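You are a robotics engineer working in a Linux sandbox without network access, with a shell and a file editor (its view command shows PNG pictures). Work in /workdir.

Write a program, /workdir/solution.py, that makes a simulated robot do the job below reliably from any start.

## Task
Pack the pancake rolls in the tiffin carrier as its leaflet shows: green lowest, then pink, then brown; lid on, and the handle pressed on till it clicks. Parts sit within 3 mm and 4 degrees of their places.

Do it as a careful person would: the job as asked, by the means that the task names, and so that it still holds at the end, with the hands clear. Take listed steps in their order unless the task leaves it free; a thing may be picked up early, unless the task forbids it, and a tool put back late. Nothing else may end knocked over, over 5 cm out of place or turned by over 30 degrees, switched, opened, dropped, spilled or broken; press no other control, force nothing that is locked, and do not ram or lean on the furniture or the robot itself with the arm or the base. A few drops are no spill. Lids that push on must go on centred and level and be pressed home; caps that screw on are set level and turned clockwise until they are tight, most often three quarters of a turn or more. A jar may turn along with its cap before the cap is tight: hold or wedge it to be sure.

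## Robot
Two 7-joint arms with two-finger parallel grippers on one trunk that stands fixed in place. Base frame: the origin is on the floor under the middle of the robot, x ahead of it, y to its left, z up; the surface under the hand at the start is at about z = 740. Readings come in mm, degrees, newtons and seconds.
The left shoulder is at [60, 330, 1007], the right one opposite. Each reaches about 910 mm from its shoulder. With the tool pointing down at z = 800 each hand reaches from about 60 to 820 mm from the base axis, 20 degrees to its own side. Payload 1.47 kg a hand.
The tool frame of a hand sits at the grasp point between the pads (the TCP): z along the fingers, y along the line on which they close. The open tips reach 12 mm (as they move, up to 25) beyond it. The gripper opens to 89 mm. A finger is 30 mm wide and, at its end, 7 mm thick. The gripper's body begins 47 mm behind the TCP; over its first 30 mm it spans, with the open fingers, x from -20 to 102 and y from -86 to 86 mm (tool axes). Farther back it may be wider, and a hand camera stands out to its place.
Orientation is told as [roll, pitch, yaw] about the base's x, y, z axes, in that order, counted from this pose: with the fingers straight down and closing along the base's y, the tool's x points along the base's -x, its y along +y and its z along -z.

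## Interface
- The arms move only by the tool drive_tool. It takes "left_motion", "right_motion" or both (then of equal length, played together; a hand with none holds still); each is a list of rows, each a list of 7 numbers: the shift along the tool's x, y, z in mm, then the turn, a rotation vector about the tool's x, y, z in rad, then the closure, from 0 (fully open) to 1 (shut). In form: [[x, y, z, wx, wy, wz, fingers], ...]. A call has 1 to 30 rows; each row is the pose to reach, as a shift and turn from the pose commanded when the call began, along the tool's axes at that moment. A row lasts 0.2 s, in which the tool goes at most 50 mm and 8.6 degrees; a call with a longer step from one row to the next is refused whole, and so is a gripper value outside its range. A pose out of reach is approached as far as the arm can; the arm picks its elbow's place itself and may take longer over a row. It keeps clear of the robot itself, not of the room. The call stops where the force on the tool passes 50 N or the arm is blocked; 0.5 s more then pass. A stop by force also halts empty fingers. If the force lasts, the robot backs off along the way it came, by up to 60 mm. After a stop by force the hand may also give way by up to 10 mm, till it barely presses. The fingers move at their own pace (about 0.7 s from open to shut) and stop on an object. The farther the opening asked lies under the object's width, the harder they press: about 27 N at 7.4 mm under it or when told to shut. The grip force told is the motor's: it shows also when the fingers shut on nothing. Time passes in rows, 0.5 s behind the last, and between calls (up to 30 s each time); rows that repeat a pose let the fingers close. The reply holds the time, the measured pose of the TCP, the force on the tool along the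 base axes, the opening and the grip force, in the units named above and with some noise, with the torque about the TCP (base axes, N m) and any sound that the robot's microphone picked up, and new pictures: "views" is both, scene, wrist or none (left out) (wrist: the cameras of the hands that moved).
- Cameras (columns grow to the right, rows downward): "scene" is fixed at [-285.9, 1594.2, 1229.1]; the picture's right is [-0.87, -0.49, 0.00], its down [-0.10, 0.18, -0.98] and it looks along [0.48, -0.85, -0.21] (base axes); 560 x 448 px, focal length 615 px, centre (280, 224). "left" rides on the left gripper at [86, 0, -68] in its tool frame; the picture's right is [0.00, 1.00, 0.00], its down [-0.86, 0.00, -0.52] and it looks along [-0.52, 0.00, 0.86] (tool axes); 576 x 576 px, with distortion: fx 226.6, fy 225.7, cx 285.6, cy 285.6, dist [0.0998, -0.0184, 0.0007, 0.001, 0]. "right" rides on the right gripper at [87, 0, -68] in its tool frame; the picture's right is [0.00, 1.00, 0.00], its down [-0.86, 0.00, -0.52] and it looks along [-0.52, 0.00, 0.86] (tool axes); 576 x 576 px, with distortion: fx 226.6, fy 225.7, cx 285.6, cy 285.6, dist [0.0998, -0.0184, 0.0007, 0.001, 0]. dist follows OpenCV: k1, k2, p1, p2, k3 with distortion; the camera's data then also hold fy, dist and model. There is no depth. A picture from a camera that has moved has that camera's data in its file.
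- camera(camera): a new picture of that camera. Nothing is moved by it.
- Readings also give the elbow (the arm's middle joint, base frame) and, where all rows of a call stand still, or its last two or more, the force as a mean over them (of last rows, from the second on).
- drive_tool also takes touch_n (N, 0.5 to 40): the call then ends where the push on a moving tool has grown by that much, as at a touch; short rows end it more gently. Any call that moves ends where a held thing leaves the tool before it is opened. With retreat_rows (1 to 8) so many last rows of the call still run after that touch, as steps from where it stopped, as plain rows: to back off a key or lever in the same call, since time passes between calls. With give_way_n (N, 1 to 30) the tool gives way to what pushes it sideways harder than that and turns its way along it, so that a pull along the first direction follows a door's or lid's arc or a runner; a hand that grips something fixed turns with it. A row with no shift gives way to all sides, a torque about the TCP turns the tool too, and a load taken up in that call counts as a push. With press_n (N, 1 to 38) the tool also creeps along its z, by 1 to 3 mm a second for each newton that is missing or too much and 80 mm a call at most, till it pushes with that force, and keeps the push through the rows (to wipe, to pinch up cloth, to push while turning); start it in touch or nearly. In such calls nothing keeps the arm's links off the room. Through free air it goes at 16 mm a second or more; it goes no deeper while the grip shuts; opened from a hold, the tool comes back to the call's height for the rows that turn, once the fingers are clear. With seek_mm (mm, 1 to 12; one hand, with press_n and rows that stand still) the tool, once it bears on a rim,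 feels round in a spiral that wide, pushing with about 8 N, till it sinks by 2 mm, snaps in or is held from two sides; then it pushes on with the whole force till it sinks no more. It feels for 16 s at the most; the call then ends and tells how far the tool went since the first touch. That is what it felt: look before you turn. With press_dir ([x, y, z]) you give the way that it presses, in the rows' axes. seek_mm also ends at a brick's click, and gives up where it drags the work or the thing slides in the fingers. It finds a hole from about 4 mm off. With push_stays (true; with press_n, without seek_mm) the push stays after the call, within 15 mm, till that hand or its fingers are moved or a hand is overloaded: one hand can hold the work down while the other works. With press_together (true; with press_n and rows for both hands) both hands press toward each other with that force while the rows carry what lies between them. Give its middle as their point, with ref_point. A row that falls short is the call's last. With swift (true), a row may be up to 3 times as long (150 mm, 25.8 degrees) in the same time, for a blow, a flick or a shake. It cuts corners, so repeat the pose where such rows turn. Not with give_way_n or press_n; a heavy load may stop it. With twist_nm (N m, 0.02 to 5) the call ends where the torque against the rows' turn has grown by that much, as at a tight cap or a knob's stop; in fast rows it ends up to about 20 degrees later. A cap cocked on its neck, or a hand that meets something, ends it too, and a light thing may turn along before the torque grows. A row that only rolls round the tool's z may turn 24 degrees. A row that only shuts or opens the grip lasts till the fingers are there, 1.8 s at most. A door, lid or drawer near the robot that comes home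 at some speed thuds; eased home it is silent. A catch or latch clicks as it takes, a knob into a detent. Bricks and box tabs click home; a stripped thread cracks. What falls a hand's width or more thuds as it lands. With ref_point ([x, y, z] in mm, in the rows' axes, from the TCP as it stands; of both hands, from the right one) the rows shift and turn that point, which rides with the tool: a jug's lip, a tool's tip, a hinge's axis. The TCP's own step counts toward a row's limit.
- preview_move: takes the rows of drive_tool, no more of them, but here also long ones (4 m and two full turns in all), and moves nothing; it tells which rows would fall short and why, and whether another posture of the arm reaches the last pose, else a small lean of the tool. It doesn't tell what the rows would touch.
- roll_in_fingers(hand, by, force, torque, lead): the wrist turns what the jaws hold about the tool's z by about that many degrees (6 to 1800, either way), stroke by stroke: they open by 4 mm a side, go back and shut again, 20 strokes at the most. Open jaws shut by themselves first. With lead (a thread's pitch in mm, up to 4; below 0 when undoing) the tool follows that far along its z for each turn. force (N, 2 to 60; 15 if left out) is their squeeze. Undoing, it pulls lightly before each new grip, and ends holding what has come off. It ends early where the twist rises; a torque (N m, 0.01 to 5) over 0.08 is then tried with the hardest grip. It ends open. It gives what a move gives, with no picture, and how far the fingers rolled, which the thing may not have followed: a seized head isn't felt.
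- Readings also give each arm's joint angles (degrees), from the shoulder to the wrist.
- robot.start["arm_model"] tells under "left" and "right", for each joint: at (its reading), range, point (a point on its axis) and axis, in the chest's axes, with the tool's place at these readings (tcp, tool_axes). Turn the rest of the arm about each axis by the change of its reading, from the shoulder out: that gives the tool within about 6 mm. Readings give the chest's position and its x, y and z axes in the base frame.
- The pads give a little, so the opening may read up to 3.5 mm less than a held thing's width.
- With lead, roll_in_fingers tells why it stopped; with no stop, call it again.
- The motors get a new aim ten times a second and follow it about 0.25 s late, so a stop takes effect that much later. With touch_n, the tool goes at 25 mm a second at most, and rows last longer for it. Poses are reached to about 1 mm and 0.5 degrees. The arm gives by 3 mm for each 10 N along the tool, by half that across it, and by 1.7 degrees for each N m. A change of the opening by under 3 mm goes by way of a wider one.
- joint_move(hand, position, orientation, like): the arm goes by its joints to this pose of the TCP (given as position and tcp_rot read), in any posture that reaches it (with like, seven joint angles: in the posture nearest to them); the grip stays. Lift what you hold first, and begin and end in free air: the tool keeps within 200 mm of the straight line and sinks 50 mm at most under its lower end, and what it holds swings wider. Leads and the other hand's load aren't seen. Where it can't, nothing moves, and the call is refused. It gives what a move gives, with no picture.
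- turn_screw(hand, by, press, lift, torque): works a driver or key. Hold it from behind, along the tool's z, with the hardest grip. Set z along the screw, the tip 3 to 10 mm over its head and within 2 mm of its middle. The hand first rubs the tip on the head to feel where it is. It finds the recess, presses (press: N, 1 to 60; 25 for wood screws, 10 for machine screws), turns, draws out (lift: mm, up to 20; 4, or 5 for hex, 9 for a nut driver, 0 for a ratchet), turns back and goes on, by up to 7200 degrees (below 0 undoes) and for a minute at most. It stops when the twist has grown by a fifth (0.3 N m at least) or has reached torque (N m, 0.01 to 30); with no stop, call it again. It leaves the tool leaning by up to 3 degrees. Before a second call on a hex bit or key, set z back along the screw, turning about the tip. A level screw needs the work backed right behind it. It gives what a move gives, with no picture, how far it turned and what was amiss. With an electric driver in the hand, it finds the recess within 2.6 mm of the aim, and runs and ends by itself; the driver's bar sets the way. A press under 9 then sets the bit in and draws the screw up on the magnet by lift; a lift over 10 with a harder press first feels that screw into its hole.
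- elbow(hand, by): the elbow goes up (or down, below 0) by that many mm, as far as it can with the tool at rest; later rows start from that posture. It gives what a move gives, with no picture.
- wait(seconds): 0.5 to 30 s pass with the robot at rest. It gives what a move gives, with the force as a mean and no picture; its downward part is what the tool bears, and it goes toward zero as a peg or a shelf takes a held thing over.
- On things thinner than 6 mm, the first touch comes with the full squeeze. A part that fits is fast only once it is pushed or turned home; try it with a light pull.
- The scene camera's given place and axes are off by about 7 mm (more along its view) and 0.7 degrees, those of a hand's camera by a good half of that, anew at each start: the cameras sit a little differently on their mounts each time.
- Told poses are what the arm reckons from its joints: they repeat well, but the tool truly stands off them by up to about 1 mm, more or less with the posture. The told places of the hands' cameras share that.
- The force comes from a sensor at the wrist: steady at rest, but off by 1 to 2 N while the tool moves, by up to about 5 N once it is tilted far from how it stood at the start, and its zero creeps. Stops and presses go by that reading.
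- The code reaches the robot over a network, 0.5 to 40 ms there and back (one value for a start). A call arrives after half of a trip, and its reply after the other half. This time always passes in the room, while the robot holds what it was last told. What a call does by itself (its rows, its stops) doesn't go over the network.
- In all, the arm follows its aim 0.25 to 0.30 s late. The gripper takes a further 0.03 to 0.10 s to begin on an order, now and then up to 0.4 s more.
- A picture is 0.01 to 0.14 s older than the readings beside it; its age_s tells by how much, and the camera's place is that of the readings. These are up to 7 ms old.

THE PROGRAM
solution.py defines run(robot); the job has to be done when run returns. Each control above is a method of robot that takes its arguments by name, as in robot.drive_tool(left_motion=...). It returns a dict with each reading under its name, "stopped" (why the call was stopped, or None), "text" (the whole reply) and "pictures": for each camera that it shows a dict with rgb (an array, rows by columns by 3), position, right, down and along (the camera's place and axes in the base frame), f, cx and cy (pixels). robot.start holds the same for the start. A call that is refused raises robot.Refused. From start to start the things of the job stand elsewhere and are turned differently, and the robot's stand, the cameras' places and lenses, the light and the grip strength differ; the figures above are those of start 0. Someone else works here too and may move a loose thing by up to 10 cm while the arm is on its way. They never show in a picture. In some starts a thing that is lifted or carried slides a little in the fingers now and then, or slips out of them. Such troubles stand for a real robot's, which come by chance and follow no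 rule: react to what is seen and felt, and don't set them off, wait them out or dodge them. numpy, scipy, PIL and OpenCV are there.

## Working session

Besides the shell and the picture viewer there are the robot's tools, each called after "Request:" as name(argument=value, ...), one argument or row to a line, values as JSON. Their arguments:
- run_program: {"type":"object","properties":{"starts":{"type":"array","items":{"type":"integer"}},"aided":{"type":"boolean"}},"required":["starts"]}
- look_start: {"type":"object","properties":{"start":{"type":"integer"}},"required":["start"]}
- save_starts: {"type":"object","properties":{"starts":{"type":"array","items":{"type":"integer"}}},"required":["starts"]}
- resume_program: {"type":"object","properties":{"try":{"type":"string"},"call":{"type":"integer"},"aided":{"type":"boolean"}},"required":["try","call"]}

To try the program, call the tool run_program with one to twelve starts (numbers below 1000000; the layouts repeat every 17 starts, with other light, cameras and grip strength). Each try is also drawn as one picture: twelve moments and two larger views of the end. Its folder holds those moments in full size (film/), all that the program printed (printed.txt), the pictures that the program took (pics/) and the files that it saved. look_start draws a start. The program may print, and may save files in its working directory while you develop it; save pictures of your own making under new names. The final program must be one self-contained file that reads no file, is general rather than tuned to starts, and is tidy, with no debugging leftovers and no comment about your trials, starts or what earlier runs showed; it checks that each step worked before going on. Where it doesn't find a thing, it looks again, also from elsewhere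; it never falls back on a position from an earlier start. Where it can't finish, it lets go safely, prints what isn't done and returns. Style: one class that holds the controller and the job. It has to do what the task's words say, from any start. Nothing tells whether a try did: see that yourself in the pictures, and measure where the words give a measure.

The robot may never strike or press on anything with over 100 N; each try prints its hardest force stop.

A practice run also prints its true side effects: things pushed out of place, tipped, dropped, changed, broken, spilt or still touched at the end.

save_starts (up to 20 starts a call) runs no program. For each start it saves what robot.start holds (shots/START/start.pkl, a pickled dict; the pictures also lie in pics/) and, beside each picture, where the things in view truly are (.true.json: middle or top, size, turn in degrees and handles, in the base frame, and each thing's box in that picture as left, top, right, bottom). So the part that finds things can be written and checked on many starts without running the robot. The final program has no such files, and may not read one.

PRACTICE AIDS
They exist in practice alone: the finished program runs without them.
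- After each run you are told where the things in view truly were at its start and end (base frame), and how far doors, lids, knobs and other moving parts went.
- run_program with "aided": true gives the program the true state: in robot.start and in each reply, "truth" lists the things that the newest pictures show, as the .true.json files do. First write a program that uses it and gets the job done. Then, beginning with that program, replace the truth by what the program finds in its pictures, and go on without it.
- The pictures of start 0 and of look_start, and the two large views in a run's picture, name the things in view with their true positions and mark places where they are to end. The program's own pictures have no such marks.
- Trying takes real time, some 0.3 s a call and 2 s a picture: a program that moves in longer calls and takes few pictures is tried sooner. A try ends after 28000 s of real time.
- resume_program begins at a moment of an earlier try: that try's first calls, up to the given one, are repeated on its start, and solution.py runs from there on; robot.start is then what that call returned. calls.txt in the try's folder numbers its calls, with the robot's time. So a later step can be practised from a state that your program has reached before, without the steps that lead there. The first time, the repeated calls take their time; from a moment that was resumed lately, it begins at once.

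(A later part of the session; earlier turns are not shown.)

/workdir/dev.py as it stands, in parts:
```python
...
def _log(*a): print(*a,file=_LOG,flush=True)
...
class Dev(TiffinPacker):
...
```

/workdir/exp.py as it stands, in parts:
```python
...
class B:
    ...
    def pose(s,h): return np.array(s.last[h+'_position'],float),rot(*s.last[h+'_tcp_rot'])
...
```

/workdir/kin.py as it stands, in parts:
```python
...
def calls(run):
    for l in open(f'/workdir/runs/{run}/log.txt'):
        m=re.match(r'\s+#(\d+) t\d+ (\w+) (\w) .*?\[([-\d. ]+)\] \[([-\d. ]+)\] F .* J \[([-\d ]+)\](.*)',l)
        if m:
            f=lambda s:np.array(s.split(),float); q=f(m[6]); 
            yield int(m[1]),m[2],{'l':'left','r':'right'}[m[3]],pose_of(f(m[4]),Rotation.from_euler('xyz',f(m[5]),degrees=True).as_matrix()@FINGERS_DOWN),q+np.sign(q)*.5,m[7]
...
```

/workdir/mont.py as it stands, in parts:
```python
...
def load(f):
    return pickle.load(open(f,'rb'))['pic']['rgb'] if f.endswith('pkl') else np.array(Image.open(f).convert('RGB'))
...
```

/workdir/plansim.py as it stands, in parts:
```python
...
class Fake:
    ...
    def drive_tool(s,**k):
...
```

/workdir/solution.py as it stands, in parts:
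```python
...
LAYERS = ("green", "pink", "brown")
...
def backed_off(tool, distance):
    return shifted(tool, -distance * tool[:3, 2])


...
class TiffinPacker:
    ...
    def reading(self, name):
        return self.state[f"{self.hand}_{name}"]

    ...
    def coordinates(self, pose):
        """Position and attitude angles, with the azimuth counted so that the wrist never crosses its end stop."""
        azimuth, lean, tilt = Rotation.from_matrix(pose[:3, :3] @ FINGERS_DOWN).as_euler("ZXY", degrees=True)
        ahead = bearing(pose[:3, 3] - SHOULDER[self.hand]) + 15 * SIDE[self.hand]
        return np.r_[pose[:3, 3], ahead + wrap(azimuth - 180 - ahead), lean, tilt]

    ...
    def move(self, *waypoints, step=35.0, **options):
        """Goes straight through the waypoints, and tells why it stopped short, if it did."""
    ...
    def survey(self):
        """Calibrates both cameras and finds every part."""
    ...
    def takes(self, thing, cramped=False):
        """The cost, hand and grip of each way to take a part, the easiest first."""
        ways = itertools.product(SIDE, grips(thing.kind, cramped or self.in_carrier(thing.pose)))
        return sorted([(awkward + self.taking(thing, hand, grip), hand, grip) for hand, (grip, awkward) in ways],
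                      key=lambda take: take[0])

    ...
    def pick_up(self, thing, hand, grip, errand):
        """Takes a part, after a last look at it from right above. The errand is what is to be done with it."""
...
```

```bash
cd /workdir; cat > ev.py <<'E'
import sys,glob,json,os
for d in sorted(glob.glob('runs/'+sys.argv[1])):
    C=[l.split() for l in open(d+'/calls.txt')]
    C=[c for c in C if c and c[0].isdigit()]
    F=[f for f in sorted(glob.glob(d+'/pics/*.json'),key=lambda f:int(f.split('/')[-1].split('_')[0])) if '/000_' not in f]
    cams=[c for c in C if c[3]=='camera']; M={c[0]:f for c,f in zip(cams,F)}
    acc=[]; last=None; print(d)
    for a,b in zip(C,C[1:]):
        if b[3]=='camera':
            if len(acc)>=4 and 3.2<acc[0]<4.2 and 1.3<acc[1]<2.3 and all(x<3 for x in acc[1:]) and not el:
                j=json.load(open(M[last[0]]))
                if len(acc)>4 or len(sys.argv)>2: print('   #'+last[0],last[1],os.path.basename(M[last[0]])[:-5],[round(x) for x in j['position']],' '.join('%.1f'%x for x in acc))
            acc=[]; last=b; el=False
        else:
            acc.append(float(b[1])-float(a[1])); el=(b[3]=='elbow') or (len(acc)>1 and el)
E
python ev.py '053_*'
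```

```text
runs/053_start113
   #168 314.9 198_left [679, 35, 937] 3.5 1.8 1.7 1.2 0.9 1.8 1.7 2.3
   #180 337.0 211_left [680, 36, 939] 3.9 1.7 1.8 1.1 1.0 1.7 1.7 2.2
   #383 719.1 428_right [542, 110, 981] 3.7 1.8 1.7 1.2 1.1 1.8 1.5 2.0
   #397 744.8 443_right [604, -278, 917] 3.5 2.2 2.3 0.8 1.7
   #427 795.8 474_left [677, 36, 982] 3.6 1.7 1.5 1.2 0.9 1.8 1.5 2.0
   #439 815.4 487_left [679, 35, 983] 3.8 1.9 2.0 0.9 1.0 1.7 1.8 2.0
runs/053_start114
   #110 194.8 133_right [540, 107, 939] 3.6 2.0 1.8 1.1 1.0 1.8 1.8 2.2
   #122 217.3 147_right [540, 105, 938] 3.5 1.8 1.6 1.2 1.2 1.8 1.6 2.2
   #341 676.1 386_right [665, -147, 921] 3.9 2.2 1.6 2.2 0.8 0.8 0.8 1.6 2.2 0.8 0.8 0.8 1.4 2.1 0.8 0.8 0.8 1.8
   #430 839.5 479_right [459, 45, 914] 3.4 2.1 2.2 0.8 0.8 0.8 2.2 0.8 0.8 0.7 2.2 0.8 0.8 0.8 1.8
runs/053_start115
   #165 293.6 195_right [563, -366, 924] 4.0 2.1 1.6 2.1 0.8 0.7 0.7 1.8
   #373 663.2 418_left [343, -64, 1030] 3.4 1.9 1.6 1.1 1.0 1.7 1.7 1.9
   #386 682.1 431_left [342, -66, 1030] 3.5 1.7 1.7 1.2 0.9 1.8 1.5 2.0
   #407 724.0 453_right [671, -316, 921] 3.7 2.1 1.5 2.1 0.8 0.7 0.7 2.2 0.7 2.1
   #431 765.2 478_right [730, -205, 919] 3.3 2.1 2.1 0.8 0.7 0.8 1.7
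   #485 872.5 535_right [684, -345, 920] 3.5 2.1 2.4 0.7 1.8
   #529 931.0 580_right [490, -9, 1027] 3.9 1.7 1.4 1.1 1.2 1.7 1.8 1.7
   #542 950.5 594_right [491, -8, 1027] 3.8 1.9 1.8 1.1 1.0 1.7 1.6 1.7
   #554 969.1 606_right [489, -8, 1028] 4.0 1.8 1.5 1.1 1.0 1.7 1.8 1.7
   #574 1005.8 627_right [642, 48, 916] 3.9 2.2 2.1 0.7 0.8 0.7 1.6
runs/053_start116
   #259 497.4 297_left [469, 8, 915] 3.6 2.1 2.1 0.7 1.8
   #362 683.6 406_right [526, 74, 1028] 3.7 1.8 1.7 1.1 1.1 1.8 1.5 2.1
   #374 702.4 419_right [528, 76, 1028] 3.6 1.9 1.6 0.9 0.9 1.7 1.6 1.7
   #386 720.2 431_right [528, 77, 1028] 3.6 1.7 1.7 1.1 1.1 1.7 1.6 1.7
runs/053_start117
   #123 237.5 149_right [589, 44, 939] 3.6 1.8 1.8 1.1 1.0 1.8 1.6 2.1
   #135 259.6 162_right [588, 44, 938] 3.7 1.7 1.6 1.2 0.9 1.8 1.6 2.2
   #149 292.4 178_right [646, -273, 924] 3.8 2.1 2.2 0.8 0.7 0.8 2.2 0.7 0.8 0.8 2.1 0.8 0.8 0.7 1.8 1.2 2.2
   #391 758.3 437_left [590, -30, 1030] 3.8 1.8 1.8 1.1 1.0 1.8 1.5 1.9
runs/053_start118
   #104 180.6 125_left [780, 122, 940] 3.6 1.8 1.6 1.1 1.0 1.7 1.8 2.2
   #116 202.7 139_left [780, 120, 940] 3.7 1.9 1.8 1.3 1.0 1.7 1.6 2.2
   #131 235.7 157_left [654, -136, 928] 3.6 2.1 2.2 0.8 1.7
   #161 294.4 191_right [775, -18, 939] 3.7 1.7 2.0 1.1 1.0 1.8 1.7 2.2
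   #173 317.0 204_right [776, -17, 940] 3.5 1.8 1.6 1.1 1.0 1.7 1.8 2.2
   #287 536.0 328_left [780, 122, 986] 3.6 1.8 1.8 1.1 1.0 1.7 1.6 2.0
   #362 676.0 407_right [593, -109, 921] 3.3 2.2 1.5 2.2 0.7 0.8 0.8 1.7
   #394 732.2 440_right [592, -309, 926] 3.4 2.1 1.5 2.2 0.8 0.7 0.8 1.7
   #455 835.9 504_left [780, 122, 1031] 3.6 1.8 1.7 1.2 1.0 1.9 1.8 1.9
   #467 854.6 516_left [780, 121, 1031] 3.6 1.8 2.0 1.1 1.0 1.8 1.5 2.0
   #568 1054.3 621_right [748, -17, 1033] 3.9 1.8 2.0 1.1 1.0 1.7 1.6 2.0
   #751 1380.8 809_left [754, 53, 1073] 3.9 1.8 2.0 1.1 1.0 1.8 1.7 1.4
runs/053_start119
   #113 192.5 135_right [554, 104, 938] 3.6 1.8 1.7 1.2 0.9 2.1 1.6 2.1
   #126 215.5 150_right [550, 104, 939] 3.7 1.9 1.6 1.1 1.0 1.7 1.5 2.2
   #435 775.8 483_left [420, 16, 1029] 3.6 1.8 1.9 1.1 1.0 1.7 1.8 1.7
   #447 793.9 495_left [420, 16, 1030] 3.7 2.0 1.7 1.3 1.1 1.7 1.6 1.7
   #591 1065.7 644_right [461, -97, 900] 3.4 2.2 1.7 2.1 0.8 0.7 0.7 1.7 2.2 0.7 0.7 0.8 1.5 2.1 0.8 0.7 0.7 1.8
runs/053_start120
   #178 344.1 210_right [587, 156, 938] 3.7 1.9 1.5 1.0 1.1 1.7 1.8 2.1
   #190 366.3 223_right [585, 155, 938] 3.5 1.9 2.3 1.2 1.9 1.7 1.7 2.2
   #393 731.4 439_right [658, -118, 925] 3.6 2.1 2.4 2.1 0.7 0.8 0.7 1.7
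   #459 855.9 508_right [380, -358, 920] 3.4 2.2 1.5 2.1 0.8 0.7 0.7 2.4 1.7
   #520 969.8 571_left [520, -5, 914] 3.4 2.1 2.2 0.7 1.7
runs/053_start121
   #104 179.1 125_left [657, 27, 940] 3.7 1.8 1.7 1.1 0.9 1.7 1.8 2.1
   #411 734.8 457_left [430, -42, 922] 3.4 2.1 1.6 2.1 0.7 0.7 0.7 1.6 2.1 0.7 0.7 0.7 1.8 2.1 0.7 1.7
   #473 838.2 521_right [566, -136, 924] 3.5 2.1 2.1 0.7 0.7 0.8 2.1 0.7 0.7 0.7 2.1 0.8 0.7 0.7 1.7 1.1 2.2
   #506 897.5 556_left [615, -227, 925] 3.7 2.1 1.6 2.1 0.7 0.7 0.7 2.4 1.7
   #557 1004.4 609_left [454, 5, 915] 3.6 2.1 2.2 0.7 0.7 0.7 2.1 0.7 0.8 0.7 2.1 1.7
   #645 1147.4 699_left [519, 36, 1030] 3.8 1.7 1.7 1.3 0.9 1.7 1.6 1.7
   #657 1165.6 712_left [517, 36, 1030] 3.8 1.7 1.7 1.1 0.9 1.7 1.6 1.7
runs/053_start122
   #256 475.0 294_left [641, -11, 986] 3.7 1.7 1.6 1.2 0.9 1.8 1.7 2.0
   #268 495.1 307_left [640, -10, 986] 3.5 1.7 1.6 1.5 1.1 2.2 1.7 2.0
   #436 822.5 484_left [637, -9, 1031] 4.0 1.7 1.6 1.0 0.9 1.8 1.8 2.0
   #448 841.2 496_left [638, -11, 1032] 3.9 1.8 1.6 1.1 1.0 1.8 1.7 2.0
runs/053_start123
   #146 267.3 173_left [587, 84, 936] 3.5 1.7 2.0 1.1 1.0 1.7 1.6 2.2
   #158 289.5 187_left [587, 88, 937] 3.4 1.8 1.7 1.2 1.0 1.8 1.6 2.1
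   #170 311.5 200_left [587, 86, 937] 3.6 1.7 1.6 1.2 0.9 1.8 1.5 2.2
   #232 441.8 268_right [585, 152, 939] 3.6 1.8 1.7 1.4 1.0 1.7 1.6 2.2
   #244 463.9 281_right [586, 153, 939] 3.5 2.0 1.7 1.2 0.9 1.8 1.6 2.3
   #338 636.5 381_right [587, 158, 979] 3.4 2.1 1.6 1.2 0.9 1.8 1.5 2.0
   #350 656.7 393_right [586, 157, 980] 3.5 1.9 1.6 1.2 1.1 1.8 1.7 2.2
   #362 677.2 406_right [588, 154, 980] 3.6 2.0 1.7 1.2 1.2 1.7 1.8 2.1
   #475 884.3 524_right [554, -405, 922] 3.5 2.2 2.4 0.7 1.8
   #538 1000.1 589_right [587, 154, 1025] 3.6 1.7 1.6 1.4 0.9 2.2 1.7 2.0
   #550 1019.4 602_right [586, 155, 1025] 3.7 1.8 1.8 1.3 1.0 1.7 1.8 2.0
   #591 1104.7 644_left [588, 82, 1028] 4.1 1.7 2.0 1.1 1.2 1.7 1.6 1.8
runs/053_start124
   #115 194.4 140_left [631, 69, 941] 3.9 1.8 2.0 1.1 1.0 1.7 1.8 2.2
   #260 484.5 300_right [698, -243, 924] 3.6 2.2 1.7 2.2 0.8 0.8 0.7 1.1 2.2 0.8 0.7 0.8 1.1 2.2 1.8
   #399 746.8 447_left [537, -156, 921] 3.4 2.2 1.4 2.1 0.8 0.8 0.7 1.8
   #476 886.2 527_left [492, 65, 1028] 3.6 1.8 1.8 1.1 1.1 1.8 1.8 1.8
   #490 907.4 542_left [628, 72, 1031] 3.9 1.7 1.6 1.2 0.9 1.8 1.6 2.1
```

```bash
cd /workdir; cat > x8.py <<'E'

def _rows(p,openings):
    p.state=p.robot.drive_tool(**{p.hand+'_motion':[[0,0,0,0,0,0,1-o/89] for i,o in enumerate(openings)]}); p.opening[p.hand]=openings[-1]
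    return p.state['stopped']
def _pack(p):
    p.survey()
    rolls=sorted([t for t in p.things if t.kind in LAYERS and t.pose is not None],key=lambda t:-t.pose[1,3])
    k=int(abs(p.robot.start['left_position'][0]*10))
    left=[1,2,3]
    def go(aim,out):
        t=p.state['time']; st=_rows(p,[aim]); d=p.state['time']-t; f=[p.reading('grip_force')]
        for _ in range(2):
            st=_rows(p,[aim]) or st; f.append(p.reading('grip_force'))
        out.append('%.1f%s>%.1f/%s%s'%(aim,'w' if d>1 else '',p.reading('grip_width'),','.join('%d'%round(x*10) for x in f),'!' if st else ''))
        return np.mean(f[1:]) if f[0]>3 else np.mean(f), st
    for i,roll in enumerate(rolls):
        if not left or p.state['time']>270: break
        def close_on(th):
            left.pop(); tool=p.tool; tag='%s%s'%(th.kind[:2],p.coordinates(tool)[4:].round()); f=2
            for j in range(4):
                out=[]
                for aim in (26.5,25.9,25.3):
                    if go(aim,out)[0]>.25: break
                f,st=go(24.4,out)
                _log('RES N%d'%j,tag,' '.join(out))
                if f<1.3: break
                if j<3: _rows(p,[36]*2)
            out=[]
            for j in range(8):
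                if f<.7: break
                _rows(p,[28]*2); st=_rows(p,[24.4]*5); f=p.reading('grip_force'); out.append('%.1f%s'%(f,'!' if st else ''))
            _log('RES P',tag,' '.join(out))
            if f<.7:
                out=[]
                for aim in (24.4,23.9,23.4):
                    if go(aim,out)[0]>.25: break
                go(aim-1.3,out)
                _log('RES R',tag,' '.join(out))
            _rows(p,[36]*2)
            p.move(backed_off(p.tool,60)); raise RuntimeError('done')
        p.close_on=close_on
        lean=(15,0,15)[len(left)-1]
        opts=[t for t in p.takes(roll) if abs(abs(np.degrees(np.arcsin(t[2][2,1])))-lean)<1.5 and t[0]<7]
        if not opts: continue
        c,h,g=min(opts,key=lambda t:t[0]+3*(t[1]!='left')+abs(abs(t[2][0,2])-0.42)*4*(lean>0))
        try: p.pick_up(roll,h,g,None)
        except RuntimeError: pass
Dev.pack=_pack
E
cat src/*.py dev.py x8.py > solution.py; python -c "import ast;ast.parse(open('solution.py').read())"
```

```text
(no output)
```

Request:
run_program(
  starts=[101,85,114,115,118,119,120,121,124,92,88,95],
  aided=true,
)

```text
start 101: the program ran to its end; ended at 238 s after 167 calls; force stops 0; side effects: none; picture: runs/054_start101/film.png
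truly, at the start (base frame, mm): carrier frame middle [744.0, 51.0, 830.0], turned 179.0 degrees; enamel tin middle [581.0, 270.0, 766.0], turned -129.0 degrees; green pancake roll middle [504.0, 90.0, 752.0], turned 104.0 degrees; green pancake roll middle [563.0, 5.0, 752.0], turned -23.0 degrees; green pancake roll middle [671.0, -155.0, 756.0], turned -174.0 degrees; enamel tin middle [564.0, 449.0, 766.0], turned -129.0 degrees; pink pancake roll middle [568.0, -163.0, 756.0], turned -2.0 degrees; pink pancake roll middle [570.0, -291.0, 756.0], turned 91.0 degrees; pink pancake roll middle [700.0, -244.0, 756.0], turned -159.0 degrees; enamel tin middle [755.0, 287.0, 766.0], turned -129.0 degrees; brown pancake roll middle [710.0, -321.0, 756.0], turned -59.0 degrees; brown pancake roll middle [467.0, -161.0, 752.0], turned 102.0 degrees; brown pancake roll middle [585.0, -441.0, 752.0], turned -148.0 degrees; enamel lid middle [737.0, 466.0, 762.0], turned -84.0 degrees; carrier handle middle [778.0, -220.0, 778.0], turned -90.0 degrees; white parts tray middle [668.0, -220.0, 746.0], turned -90.0 degrees
truly, at the end (base frame, mm): carrier frame middle [744.0, 51.0, 830.0], turned 179.0 degrees; enamel tin middle [581.0, 270.0, 766.0], turned -129.0 degrees; green pancake roll middle [503.0, 90.0, 752.0], turned 105.0 degrees; green pancake roll middle [563.0, 4.0, 752.0], turned -23.0 degrees; green pancake roll middle [672.0, -156.0, 756.0], turned -173.0 degrees; enamel tin middle [564.0, 449.0, 766.0], turned -129.0 degrees; pink pancake roll middle [568.0, -163.0, 756.0], turned -2.0 degrees; pink pancake roll middle [570.0, -291.0, 756.0], turned 91.0 degrees; pink pancake roll middle [700.0, -244.0, 756.0], turned -159.0 degrees; enamel tin middle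 [755.0, 287.0, 766.0], turned -129.0 degrees; brown pancake roll middle [710.0, -321.0, 756.0], turned -59.0 degrees; brown pancake roll middle [467.0, -161.0, 752.0], turned 102.0 degrees; brown pancake roll middle [585.0, -441.0, 752.0], turned -148.0 degrees; enamel lid middle [737.0, 466.0, 762.0], turned -84.0 degrees; carrier handle middle [778.0, -220.0, 778.0], turned -90.0 degrees; white parts tray middle [668.0, -220.0, 746.0], turned -90.0 degrees

start 85: the program ran to its end; ended at 336 s after 250 calls; force stops 0; side effects: none; picture: runs/054_start85/film.png
truly, at the start (base frame, mm): carrier frame middle [485.0, 60.0, 830.0], turned -86.0 degrees; enamel tin middle [543.0, 280.0, 766.0], turned -135.0 degrees; green pancake roll middle [745.0, 44.0, 752.0], turned 74.0 degrees; green pancake roll middle [579.0, -120.0, 756.0], turned 148.0 degrees; green pancake roll middle [325.0, -117.0, 752.0], turned 90.0 degrees; enamel tin middle [543.0, 460.0, 766.0], turned -135.0 degrees; pink pancake roll middle [518.0, -206.0, 756.0], turned -161.0 degrees; pink pancake roll middle [424.0, -350.0, 752.0], turned -21.0 degrees; pink pancake roll middle [651.0, -218.0, 756.0], turned -77.0 degrees; enamel tin middle [717.0, 280.0, 766.0], turned -135.0 degrees; brown pancake roll middle [687.0, -423.0, 752.0], turned 39.0 degrees; brown pancake roll middle [619.0, 88.0, 752.0], turned -96.0 degrees; brown pancake roll middle [587.0, -305.0, 756.0], turned -20.0 degrees; enamel lid middle [717.0, 460.0, 762.0], turned -90.0 degrees; carrier handle middle [728.0, -220.0, 778.0], turned -90.0 degrees; white parts tray middle [618.0, -220.0, 746.0], turned -90.0 degrees
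truly, at the end (base frame, mm): carrier frame middle [485.0, 60.0, 830.0], turned -86.0 degrees; enamel tin middle [543.0, 280.0, 766.0], turned -135.0 degrees; green pancake roll middle [746.0, 44.0, 752.0], turned 74.0 degrees; green pancake roll middle [579.0, -120.0, 756.0], turned 148.0 degrees; green pancake roll middle [325.0, -118.0, 752.0], turned 90.0 degrees; enamel tin middle [543.0, 460.0, 766.0], turned -135.0 degrees; pink pancake roll middle [518.0, -206.0, 756.0], turned -161.0 degrees; pink pancake roll middle [424.0, -350.0, 752.0], turned -21.0 degrees; pink pancake roll middle [651.0, -218.0, 756.0], turned -77.0 degrees; enamel tin middle [717.0, 280.0, 766.0], turned -135.0 degrees; brown pancake roll middle [687.0, -423.0, 752.0], turned 39.0 degrees; brown pancake roll middle [617.0, 86.0, 752.0], turned -96.0 degrees; brown pancake roll middle [587.0, -305.0, 756.0], turned -20.0 degrees; enamel lid middle [717.0, 460.0, 762.0], turned -90.0 degrees; carrier handle middle [728.0, -220.0, 778.0], turned -90.0 degrees; white parts tray middle [618.0, -220.0, 746.0], turned -90.0 degrees

start 114: the program ran to its end; ended at 296 s after 218 calls; force stops 0; side effects: none; picture: runs/054_start114/film.png
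truly, at the start (base frame, mm): carrier frame middle [608.0, 70.0, 830.0], turned -90.0 degrees; enamel tin middle [543.0, 280.0, 766.0], turned -135.0 degrees; green pancake roll middle [546.0, -123.0, 756.0], turned 14.0 degrees; green pancake roll middle [407.0, -110.0, 752.0], turned -19.0 degrees; green pancake roll middle [347.0, -352.0, 752.0], turned -111.0 degrees; enamel tin middle [543.0, 460.0, 766.0], turned -135.0 degrees; pink pancake roll middle [537.0, -224.0, 756.0], turned 109.0 degrees; pink pancake roll middle [476.0, -446.0, 752.0], turned 67.0 degrees; pink pancake roll middle [461.0, 81.0, 752.0], turned -118.0 degrees; enamel tin middle [717.0, 280.0, 766.0], turned -135.0 degrees; brown pancake roll middle [411.0, -197.0, 752.0], turned -78.0 degrees; brown pancake roll middle [621.0, -182.0, 756.0], turned 90.0 degrees; brown pancake roll middle [611.0, -333.0, 756.0], turned 44.0 degrees; enamel lid middle [717.0, 460.0, 762.0], turned -90.0 degrees; carrier handle middle [730.0, -213.0, 778.0], turned -90.0 degrees; white parts tray middle [620.0, -212.0, 746.0], turned -90.0 degrees
truly, at the end (base frame, mm): carrier frame middle [608.0, 70.0, 830.0], turned -90.0 degrees; enamel tin middle [543.0, 280.0, 766.0], turned -135.0 degrees; green pancake roll middle [547.0, -123.0, 756.0], turned 15.0 degrees; green pancake roll middle [408.0, -109.0, 752.0], turned -19.0 degrees; green pancake roll middle [347.0, -352.0, 752.0], turned -111.0 degrees; enamel tin middle [543.0, 460.0, 766.0], turned -135.0 degrees; pink pancake roll middle [537.0, -224.0, 756.0], turned 109.0 degrees; pink pancake roll middle [476.0, -446.0, 752.0], turned 67.0 degrees; pink pancake roll middle [462.0, 81.0, 752.0], turned -119.0 degrees; enamel tin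 middle [717.0, 280.0, 766.0], turned -135.0 degrees; brown pancake roll middle [411.0, -197.0, 752.0], turned -78.0 degrees; brown pancake roll middle [621.0, -182.0, 756.0], turned 90.0 degrees; brown pancake roll middle [611.0, -333.0, 756.0], turned 44.0 degrees; enamel lid middle [717.0, 460.0, 762.0], turned -90.0 degrees; carrier handle middle [730.0, -213.0, 778.0], turned -90.0 degrees; white parts tray middle [620.0, -212.0, 746.0], turned -90.0 degrees

start 115: the program ran to its end; ended at 307 s after 236 calls; force stops 0; side effects: none; picture: runs/054_start115/film.png
truly, at the start (base frame, mm): carrier frame middle [416.0, -36.0, 830.0], turned -95.0 degrees; enamel tin middle [543.0, 180.0, 766.0], turned -135.0 degrees; green pancake roll middle [721.0, -380.0, 756.0], turned 82.0 degrees; green pancake roll middle [516.0, -342.0, 756.0], turned 86.0 degrees; green pancake roll middle [521.0, -251.0, 756.0], turned -73.0 degrees; enamel tin middle [543.0, 360.0, 766.0], turned -135.0 degrees; pink pancake roll middle [535.0, -168.0, 756.0], turned -180.0 degrees; pink pancake roll middle [518.0, -425.0, 756.0], turned -1.0 degrees; pink pancake roll middle [651.0, -195.0, 756.0], turned -108.0 degrees; enamel tin middle [717.0, 180.0, 766.0], turned -135.0 degrees; brown pancake roll middle [475.0, -503.0, 752.0], turned -177.0 degrees; brown pancake roll middle [715.0, -281.0, 756.0], turned 88.0 degrees; brown pancake roll middle [626.0, -363.0, 756.0], turned 65.0 degrees; enamel lid middle [717.0, 360.0, 762.0], turned -90.0 degrees; carrier handle middle [659.0, -75.0, 774.0], turned 16.0 degrees; white parts tray middle [619.0, -312.0, 746.0], turned -91.0 degrees
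truly, at the end (base frame, mm): carrier frame middle [416.0, -36.0, 830.0], turned -95.0 degrees; enamel tin middle [543.0, 180.0, 766.0], turned -135.0 degrees; green pancake roll middle [721.0, -380.0, 756.0], turned 82.0 degrees; green pancake roll middle [516.0, -342.0, 756.0], turned 86.0 degrees; green pancake roll middle [521.0, -253.0, 756.0], turned -73.0 degrees; enamel tin middle [543.0, 360.0, 766.0], turned -135.0 degrees; pink pancake roll middle [537.0, -171.0, 756.0], turned -180.0 degrees; pink pancake roll middle [518.0, -425.0, 756.0], turned -1.0 degrees; pink pancake roll middle [653.0, -196.0, 756.0], turned -108.0 degrees; enamel tin middle [717.0, 180.0, 766.0], turned -135.0 degrees; brown pancake roll middle [475.0, -503.0, 752.0], turned -177.0 degrees; brown pancake roll middle [715.0, -281.0, 756.0], turned 88.0 degrees; brown pancake roll middle [626.0, -363.0, 756.0], turned 65.0 degrees; enamel lid middle [717.0, 360.0, 762.0], turned -90.0 degrees; carrier handle middle [659.0, -75.0, 774.0], turned 16.0 degrees; white parts tray middle [619.0, -312.0, 746.0], turned -91.0 degrees

start 118: the program ran to its end; ended at 273 s after 204 calls; force stops 0; side effects: rantang green1 broken; picture: runs/054_start118/film.png
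truly, at the start (base frame, mm): carrier frame middle [744.0, 51.0, 830.0], turned 179.0 degrees; enamel tin middle [581.0, 270.0, 766.0], turned -129.0 degrees; green pancake roll middle [504.0, 90.0, 752.0], turned 104.0 degrees; green pancake roll middle [563.0, 5.0, 752.0], turned -23.0 degrees; green pancake roll middle [671.0, -155.0, 756.0], turned -174.0 degrees; enamel tin middle [564.0, 449.0, 766.0], turned -129.0 degrees; pink pancake roll middle [568.0, -163.0, 756.0], turned -2.0 degrees; pink pancake roll middle [570.0, -291.0, 756.0], turned 91.0 degrees; pink pancake roll middle [700.0, -244.0, 756.0], turned -159.0 degrees; enamel tin middle [755.0, 287.0, 766.0], turned -129.0 degrees; brown pancake roll middle [710.0, -321.0, 756.0], turned -59.0 degrees; brown pancake roll middle [467.0, -161.0, 752.0], turned 102.0 degrees; brown pancake roll middle [585.0, -441.0, 752.0], turned -148.0 degrees; enamel lid middle [737.0, 466.0, 762.0], turned -84.0 degrees; carrier handle middle [778.0, -220.0, 778.0], turned -90.0 degrees; white parts tray middle [668.0, -220.0, 746.0], turned -90.0 degrees
truly, at the end (base frame, mm): carrier frame middle [744.0, 51.0, 830.0], turned 179.0 degrees; enamel tin middle [581.0, 270.0, 766.0], turned -129.0 degrees; green pancake roll middle [503.0, 90.0, 752.0], turned 105.0 degrees; green pancake roll middle [563.0, 5.0, 752.0], turned -23.0 degrees; green pancake roll middle [673.0, -154.0, 756.0], turned -174.0 degrees; enamel tin middle [564.0, 449.0, 766.0], turned -129.0 degrees; pink pancake roll middle [568.0, -163.0, 756.0], turned -2.0 degrees; pink pancake roll middle [570.0, -291.0, 756.0], turned 91.0 degrees; pink pancake roll middle [700.0, -244.0, 756.0], turned -159.0 degrees; enamel tin middle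 [755.0, 287.0, 766.0], turned -129.0 degrees; brown pancake roll middle [710.0, -321.0, 756.0], turned -59.0 degrees; brown pancake roll middle [467.0, -161.0, 752.0], turned 102.0 degrees; brown pancake roll middle [585.0, -441.0, 752.0], turned -148.0 degrees; enamel lid middle [737.0, 466.0, 762.0], turned -84.0 degrees; carrier handle middle [778.0, -220.0, 778.0], turned -90.0 degrees; white parts tray middle [668.0, -220.0, 746.0], turned -90.0 degrees

start 119: the program ran to its end; ended at 324 s after 247 calls; force stops 0; side effects: none; picture: runs/054_start119/film.png
truly, at the start (base frame, mm): carrier frame middle [485.0, 60.0, 830.0], turned -86.0 degrees; enamel tin middle [543.0, 280.0, 766.0], turned -135.0 degrees; green pancake roll middle [745.0, 44.0, 752.0], turned 74.0 degrees; green pancake roll middle [579.0, -120.0, 756.0], turned 148.0 degrees; green pancake roll middle [325.0, -117.0, 752.0], turned 90.0 degrees; enamel tin middle [543.0, 460.0, 766.0], turned -135.0 degrees; pink pancake roll middle [518.0, -206.0, 756.0], turned -161.0 degrees; pink pancake roll middle [424.0, -350.0, 752.0], turned -21.0 degrees; pink pancake roll middle [651.0, -218.0, 756.0], turned -77.0 degrees; enamel tin middle [717.0, 280.0, 766.0], turned -135.0 degrees; brown pancake roll middle [687.0, -423.0, 752.0], turned 39.0 degrees; brown pancake roll middle [619.0, 88.0, 752.0], turned -96.0 degrees; brown pancake roll middle [587.0, -305.0, 756.0], turned -20.0 degrees; enamel lid middle [717.0, 460.0, 762.0], turned -90.0 degrees; carrier handle middle [728.0, -220.0, 778.0], turned -90.0 degrees; white parts tray middle [618.0, -220.0, 746.0], turned -90.0 degrees
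truly, at the end (base frame, mm): carrier frame middle [485.0, 60.0, 830.0], turned -86.0 degrees; enamel tin middle [543.0, 280.0, 766.0], turned -135.0 degrees; green pancake roll middle [745.0, 44.0, 752.0], turned 74.0 degrees; green pancake roll middle [579.0, -120.0, 756.0], turned 148.0 degrees; green pancake roll middle [323.0, -118.0, 752.0], turned 90.0 degrees; enamel tin middle [543.0, 460.0, 766.0], turned -135.0 degrees; pink pancake roll middle [518.0, -206.0, 756.0], turned -161.0 degrees; pink pancake roll middle [424.0, -350.0, 752.0], turned -21.0 degrees; pink pancake roll middle [651.0, -218.0, 756.0], turned -77.0 degrees; enamel tin middle [717.0, 280.0, 766.0], turned -135.0 degrees; brown pancake roll middle [687.0, -423.0, 752.0], turned 39.0 degrees; brown pancake roll middle [618.0, 86.0, 752.0], turned -96.0 degrees; brown pancake roll middle [587.0, -305.0, 756.0], turned -20.0 degrees; enamel lid middle [717.0, 460.0, 762.0], turned -90.0 degrees; carrier handle middle [728.0, -220.0, 778.0], turned -90.0 degrees; white parts tray middle [618.0, -220.0, 746.0], turned -90.0 degrees

start 120: the program ran to its end; ended at 290 s after 220 calls; force stops 0; side effects: none; picture: runs/054_start120/film.png
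truly, at the start (base frame, mm): carrier frame middle [652.0, 112.0, 830.0], turned -96.0 degrees; enamel tin middle [593.0, 330.0, 766.0], turned -135.0 degrees; green pancake roll middle [494.0, 121.0, 752.0], turned -23.0 degrees; green pancake roll middle [559.0, -262.0, 756.0], turned -27.0 degrees; green pancake roll middle [776.0, 116.0, 752.0], turned 63.0 degrees; enamel tin middle [593.0, 510.0, 766.0], turned -135.0 degrees; pink pancake roll middle [628.0, -51.0, 756.0], turned 68.0 degrees; pink pancake roll middle [648.0, -153.0, 756.0], turned -108.0 degrees; pink pancake roll middle [765.0, -297.0, 756.0], turned 9.0 degrees; enamel tin middle [767.0, 330.0, 766.0], turned -135.0 degrees; brown pancake roll middle [411.0, -94.0, 752.0], turned 49.0 degrees; brown pancake roll middle [476.0, 35.0, 752.0], turned 137.0 degrees; brown pancake roll middle [404.0, -313.0, 752.0], turned 0.0 degrees; enamel lid middle [767.0, 510.0, 762.0], turned -90.0 degrees; carrier handle middle [719.0, -108.0, 778.0], turned -79.0 degrees; white parts tray middle [668.0, -170.0, 746.0], turned -90.0 degrees
truly, at the end (base frame, mm): carrier frame middle [652.0, 112.0, 830.0], turned -96.0 degrees; enamel tin middle [593.0, 330.0, 766.0], turned -135.0 degrees; green pancake roll middle [494.0, 120.0, 752.0], turned -22.0 degrees; green pancake roll middle [559.0, -262.0, 756.0], turned -27.0 degrees; green pancake roll middle [776.0, 116.0, 752.0], turned 63.0 degrees; enamel tin middle [593.0, 510.0, 766.0], turned -135.0 degrees; pink pancake roll middle [629.0, -51.0, 756.0], turned 68.0 degrees; pink pancake roll middle [648.0, -153.0, 756.0], turned -108.0 degrees; pink pancake roll middle [765.0, -297.0, 756.0], turned 9.0 degrees; enamel tin middle [767.0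, 330.0, 766.0], turned -135.0 degrees; brown pancake roll middle [411.0, -94.0, 752.0], turned 49.0 degrees; brown pancake roll middle [476.0, 34.0, 752.0], turned 137.0 degrees; brown pancake roll middle [404.0, -313.0, 752.0], turned 0.0 degrees; enamel lid middle [767.0, 510.0, 762.0], turned -90.0 degrees; carrier handle middle [719.0, -108.0, 778.0], turned -79.0 degrees; white parts tray middle [668.0, -170.0, 746.0], turned -90.0 degrees

start 121: the program ran to its end; ended at 229 s after 163 calls; force stops 0; side effects: none; picture: runs/054_start121/film.png
truly, at the start (base frame, mm): carrier frame middle [587.0, 65.0, 830.0], turned 87.0 degrees; enamel tin middle [543.0, 280.0, 766.0], turned -135.0 degrees; green pancake roll middle [729.0, 53.0, 752.0], turned -135.0 degrees; green pancake roll middle [444.0, -393.0, 752.0], turned 90.0 degrees; green pancake roll middle [624.0, -235.0, 756.0], turned -86.0 degrees; enamel tin middle [543.0, 460.0, 766.0], turned -135.0 degrees; pink pancake roll middle [542.0, -181.0, 756.0], turned 126.0 degrees; pink pancake roll middle [396.0, -8.0, 752.0], turned 15.0 degrees; pink pancake roll middle [600.0, -458.0, 752.0], turned -84.0 degrees; enamel tin middle [717.0, 280.0, 766.0], turned -135.0 degrees; brown pancake roll middle [375.0, -230.0, 752.0], turned -177.0 degrees; brown pancake roll middle [444.0, 76.0, 752.0], turned 18.0 degrees; brown pancake roll middle [557.0, -273.0, 756.0], turned 52.0 degrees; enamel lid middle [717.0, 460.0, 762.0], turned -90.0 degrees; carrier handle middle [728.0, -220.0, 778.0], turned -90.0 degrees; red parts tray middle [630.0, 370.0, 746.0], turned -90.0 degrees
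truly, at the end (base frame, mm): carrier frame middle [587.0, 65.0, 830.0], turned 87.0 degrees; enamel tin middle [543.0, 280.0, 766.0], turned -135.0 degrees; green pancake roll middle [730.0, 52.0, 752.0], turned -135.0 degrees; green pancake roll middle [444.0, -393.0, 752.0], turned 90.0 degrees; green pancake roll middle [624.0, -235.0, 756.0], turned -86.0 degrees; enamel tin middle [543.0, 460.0, 766.0], turned -135.0 degrees; pink pancake roll middle [542.0, -181.0, 756.0], turned 126.0 degrees; pink pancake roll middle [397.0, -7.0, 752.0], turned 14.0 degrees; pink pancake roll middle [600.0, -458.0, 752.0], turned -84.0 degrees; enamel tin middle [717.0, 280.0, 766.0], turned -135.0 degrees; brown pancake roll middle [375.0, -230.0, 752.0], turned -177.0 degrees; brown pancake roll middle [444.0, 75.0, 752.0], turned 17.0 degrees; brown pancake roll middle [557.0, -273.0, 756.0], turned 52.0 degrees; enamel lid middle [717.0, 460.0, 762.0], turned -90.0 degrees; carrier handle middle [728.0, -220.0, 778.0], turned -90.0 degrees; white parts tray middle [618.0, -220.0, 746.0], turned -90.0 degrees

start 124: the program ran to its end; ended at 273 s after 197 calls; force stops 0; side effects: rantang pink0 broken; rantang brown1 broken; picture: runs/054_start124/film.png
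truly, at the start (base frame, mm): carrier frame middle [638.0, 110.0, 830.0], turned -87.0 degrees; enamel tin middle [593.0, 330.0, 766.0], turned -135.0 degrees; green pancake roll middle [568.0, -56.0, 756.0], turned -3.0 degrees; green pancake roll middle [478.0, -198.0, 752.0], turned -38.0 degrees; green pancake roll middle [635.0, -356.0, 752.0], turned -5.0 degrees; enamel tin middle [593.0, 510.0, 766.0], turned -135.0 degrees; pink pancake roll middle [434.0, -5.0, 752.0], turned 86.0 degrees; pink pancake roll middle [568.0, -249.0, 756.0], turned -94.0 degrees; pink pancake roll middle [675.0, -198.0, 756.0], turned 2.0 degrees; enamel tin middle [767.0, 330.0, 766.0], turned -135.0 degrees; brown pancake roll middle [587.0, -126.0, 756.0], turned -99.0 degrees; brown pancake roll middle [784.0, 41.0, 752.0], turned -3.0 degrees; brown pancake roll middle [675.0, -255.0, 756.0], turned 3.0 degrees; enamel lid middle [767.0, 510.0, 762.0], turned -90.0 degrees; carrier handle middle [721.0, -97.0, 778.0], turned -145.0 degrees; red parts tray middle [680.0, 420.0, 746.0], turned -90.0 degrees
truly, at the end (base frame, mm): carrier frame middle [638.0, 110.0, 830.0], turned -87.0 degrees; enamel tin middle [593.0, 330.0, 766.0], turned -135.0 degrees; green pancake roll middle [568.0, -57.0, 756.0], turned -3.0 degrees; green pancake roll middle [478.0, -198.0, 752.0], turned -38.0 degrees; green pancake roll middle [635.0, -356.0, 752.0], turned -5.0 degrees; enamel tin middle [593.0, 510.0, 766.0], turned -135.0 degrees; pink pancake roll middle [432.0, -4.0, 752.0], turned 86.0 degrees; pink pancake roll middle [568.0, -249.0, 756.0], turned -94.0 degrees; pink pancake roll middle [675.0, -198.0, 756.0], turned 2.0 degrees; enamel tin middle [767.0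, 330.0, 766.0], turned -135.0 degrees; brown pancake roll middle [587.0, -126.0, 756.0], turned -99.0 degrees; brown pancake roll middle [785.0, 41.0, 752.0], turned -3.0 degrees; brown pancake roll middle [675.0, -255.0, 756.0], turned 3.0 degrees; enamel lid middle [767.0, 510.0, 762.0], turned -90.0 degrees; carrier handle middle [721.0, -97.0, 778.0], turned -145.0 degrees; white parts tray middle [668.0, -170.0, 746.0], turned -90.0 degrees

start 92: the program ran to its end; ended at 312 s after 242 calls; force stops 0; side effects: rantang brown0 broken; picture: runs/054_start92/film.png
truly, at the start (base frame, mm): carrier frame middle [657.0, 108.0, 830.0], turned -89.0 degrees; enamel tin middle [593.0, 330.0, 766.0], turned -135.0 degrees; green pancake roll middle [509.0, 108.0, 752.0], turned -101.0 degrees; green pancake roll middle [578.0, -394.0, 752.0], turned -95.0 degrees; green pancake roll middle [624.0, -128.0, 756.0], turned -122.0 degrees; enamel tin middle [593.0, 510.0, 766.0], turned -135.0 degrees; pink pancake roll middle [801.0, -226.0, 756.0], turned 96.0 degrees; pink pancake roll middle [365.0, -110.0, 752.0], turned 125.0 degrees; pink pancake roll middle [675.0, -198.0, 756.0], turned 2.0 degrees; enamel tin middle [767.0, 330.0, 766.0], turned -135.0 degrees; brown pancake roll middle [421.0, -8.0, 752.0], turned -70.0 degrees; brown pancake roll middle [607.0, -35.0, 756.0], turned -12.0 degrees; brown pancake roll middle [728.0, -288.0, 756.0], turned 152.0 degrees; enamel lid middle [767.0, 510.0, 762.0], turned -90.0 degrees; carrier handle middle [785.0, -77.0, 776.0], turned -76.0 degrees; white parts tray middle [668.0, -170.0, 746.0], turned -90.0 degrees
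truly, at the end (base frame, mm): carrier frame middle [657.0, 108.0, 830.0], turned -89.0 degrees; enamel tin middle [593.0, 330.0, 766.0], turned -135.0 degrees; green pancake roll middle [509.0, 109.0, 752.0], turned -101.0 degrees; green pancake roll middle [624.0, -128.0, 756.0], turned -122.0 degrees; enamel tin middle [593.0, 510.0, 766.0], turned -135.0 degrees; pink pancake roll middle [801.0, -226.0, 756.0], turned 96.0 degrees; pink pancake roll middle [365.0, -110.0, 752.0], turned 125.0 degrees; pink pancake roll middle [675.0, -198.0, 756.0], turned 2.0 degrees; enamel tin middle [767.0, 330.0, 766.0], turned -135.0 degrees; brown pancake roll middle [421.0, -8.0, 752.0], turned -70.0 degrees; brown pancake roll middle [609.0, -35.0, 756.0], turned -13.0 degrees; brown pancake roll middle [728.0, -288.0, 756.0], turned 152.0 degrees; enamel lid middle [767.0, 510.0, 762.0], turned -90.0 degrees; carrier handle middle [785.0, -77.0, 776.0], turned -76.0 degrees; white parts tray middle [668.0, -170.0, 746.0], turned -90.0 degrees; carrier leaflet middle [943.0, 0.0, 873.0], turned -90.0 degrees

start 88: the program ran to its end; ended at 283 s after 213 calls; force stops 0; side effects: rantang brown1 broken; picture: runs/054_start88/film.png
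truly, at the start (base frame, mm): carrier frame middle [614.0, 63.0, 830.0], turned -8.0 degrees; enamel tin middle [543.0, 280.0, 766.0], turned -135.0 degrees; green pancake roll middle [449.0, 105.0, 752.0], turned -123.0 degrees; green pancake roll middle [390.0, -179.0, 752.0], turned -52.0 degrees; green pancake roll middle [363.0, -354.0, 752.0], turned -145.0 degrees; enamel tin middle [543.0, 460.0, 766.0], turned -135.0 degrees; pink pancake roll middle [399.0, 11.0, 752.0], turned -156.0 degrees; pink pancake roll middle [706.0, -447.0, 752.0], turned 160.0 degrees; pink pancake roll middle [520.0, -130.0, 756.0], turned -121.0 degrees; enamel tin middle [717.0, 280.0, 766.0], turned -135.0 degrees; brown pancake roll middle [518.0, -220.0, 756.0], turned -1.0 degrees; brown pancake roll middle [622.0, -106.0, 756.0], turned -99.0 degrees; brown pancake roll middle [564.0, -313.0, 756.0], turned -87.0 degrees; enamel lid middle [717.0, 460.0, 762.0], turned -90.0 degrees; carrier handle middle [735.0, -227.0, 778.0], turned 77.0 degrees; white parts tray middle [618.0, -220.0, 746.0], turned -90.0 degrees
truly, at the end (base frame, mm): carrier frame middle [614.0, 63.0, 830.0], turned -8.0 degrees; enamel tin middle [543.0, 280.0, 766.0], turned -135.0 degrees; green pancake roll middle [451.0, 105.0, 752.0], turned -123.0 degrees; green pancake roll middle [390.0, -179.0, 752.0], turned -52.0 degrees; green pancake roll middle [363.0, -354.0, 752.0], turned -145.0 degrees; enamel tin middle [543.0, 460.0, 766.0], turned -135.0 degrees; pink pancake roll middle [400.0, 9.0, 752.0], turned -156.0 degrees; pink pancake roll middle [706.0, -447.0, 752.0], turned 160.0 degrees; pink pancake roll middle [520.0, -130.0, 756.0], turned -121.0 degrees; enamel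 tin middle [717.0, 280.0, 766.0], turned -135.0 degrees; brown pancake roll middle [518.0, -220.0, 756.0], turned -1.0 degrees; brown pancake roll middle [623.0, -107.0, 756.0], turned -100.0 degrees; brown pancake roll middle [564.0, -313.0, 756.0], turned -87.0 degrees; enamel lid middle [717.0, 460.0, 762.0], turned -90.0 degrees; carrier handle middle [735.0, -227.0, 778.0], turned 77.0 degrees; white parts tray middle [618.0, -220.0, 746.0], turned -90.0 degrees

start 95: the program ran to its end; ended at 320 s after 240 calls; force stops 0; side effects: rantang green0 broken; rantang pink0 broken; picture: runs/054_start95/film.png
truly, at the start (base frame, mm): carrier frame middle [723.0, 63.0, 830.0], turned 94.0 degrees; enamel tin middle [593.0, 280.0, 766.0], turned -135.0 degrees; green pancake roll middle [568.0, -106.0, 756.0], turned -3.0 degrees; green pancake roll middle [562.0, -292.0, 756.0], turned 132.0 degrees; green pancake roll middle [675.0, -191.0, 756.0], turned 1.0 degrees; enamel tin middle [593.0, 460.0, 766.0], turned -135.0 degrees; pink pancake roll middle [495.0, 68.0, 752.0], turned -85.0 degrees; pink pancake roll middle [457.0, -214.0, 752.0], turned 84.0 degrees; pink pancake roll middle [676.0, -287.0, 756.0], turned -139.0 degrees; enamel tin middle [767.0, 280.0, 766.0], turned -135.0 degrees; brown pancake roll middle [568.0, -220.0, 756.0], turned -1.0 degrees; brown pancake roll middle [765.0, -153.0, 756.0], turned 50.0 degrees; brown pancake roll middle [585.0, -357.0, 756.0], turned 3.0 degrees; enamel lid middle [767.0, 460.0, 762.0], turned -90.0 degrees; carrier handle middle [763.0, -336.0, 776.0], turned -103.0 degrees; white parts tray middle [668.0, -220.0, 746.0], turned -90.0 degrees
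truly, at the end (base frame, mm): carrier frame middle [723.0, 63.0, 830.0], turned 94.0 degrees; enamel tin middle [593.0, 280.0, 766.0], turned -135.0 degrees; green pancake roll middle [568.0, -106.0, 756.0], turned -2.0 degrees; green pancake roll middle [562.0, -292.0, 756.0], turned 132.0 degrees; green pancake roll middle [675.0, -191.0, 756.0], turned 1.0 degrees; enamel tin middle [593.0, 460.0, 766.0], turned -135.0 degrees; pink pancake roll middle [494.0, 67.0, 752.0], turned -84.0 degrees; pink pancake roll middle [457.0, -214.0, 752.0], turned 84.0 degrees; pink pancake roll middle [676.0, -287.0, 756.0], turned -139.0 degrees; enamel tin middle [767.0, 280.0, 766.0], turned -135.0 degrees; brown pancake roll middle [568.0, -220.0, 756.0], turned -1.0 degrees; brown pancake roll middle [766.0, -151.0, 756.0], turned 50.0 degrees; brown pancake roll middle [585.0, -357.0, 756.0], turned 3.0 degrees; enamel lid middle [767.0, 460.0, 762.0], turned -90.0 degrees; carrier handle middle [763.0, -336.0, 776.0], turned -103.0 degrees; white parts tray middle [668.0, -220.0, 746.0], turned -90.0 degrees
```

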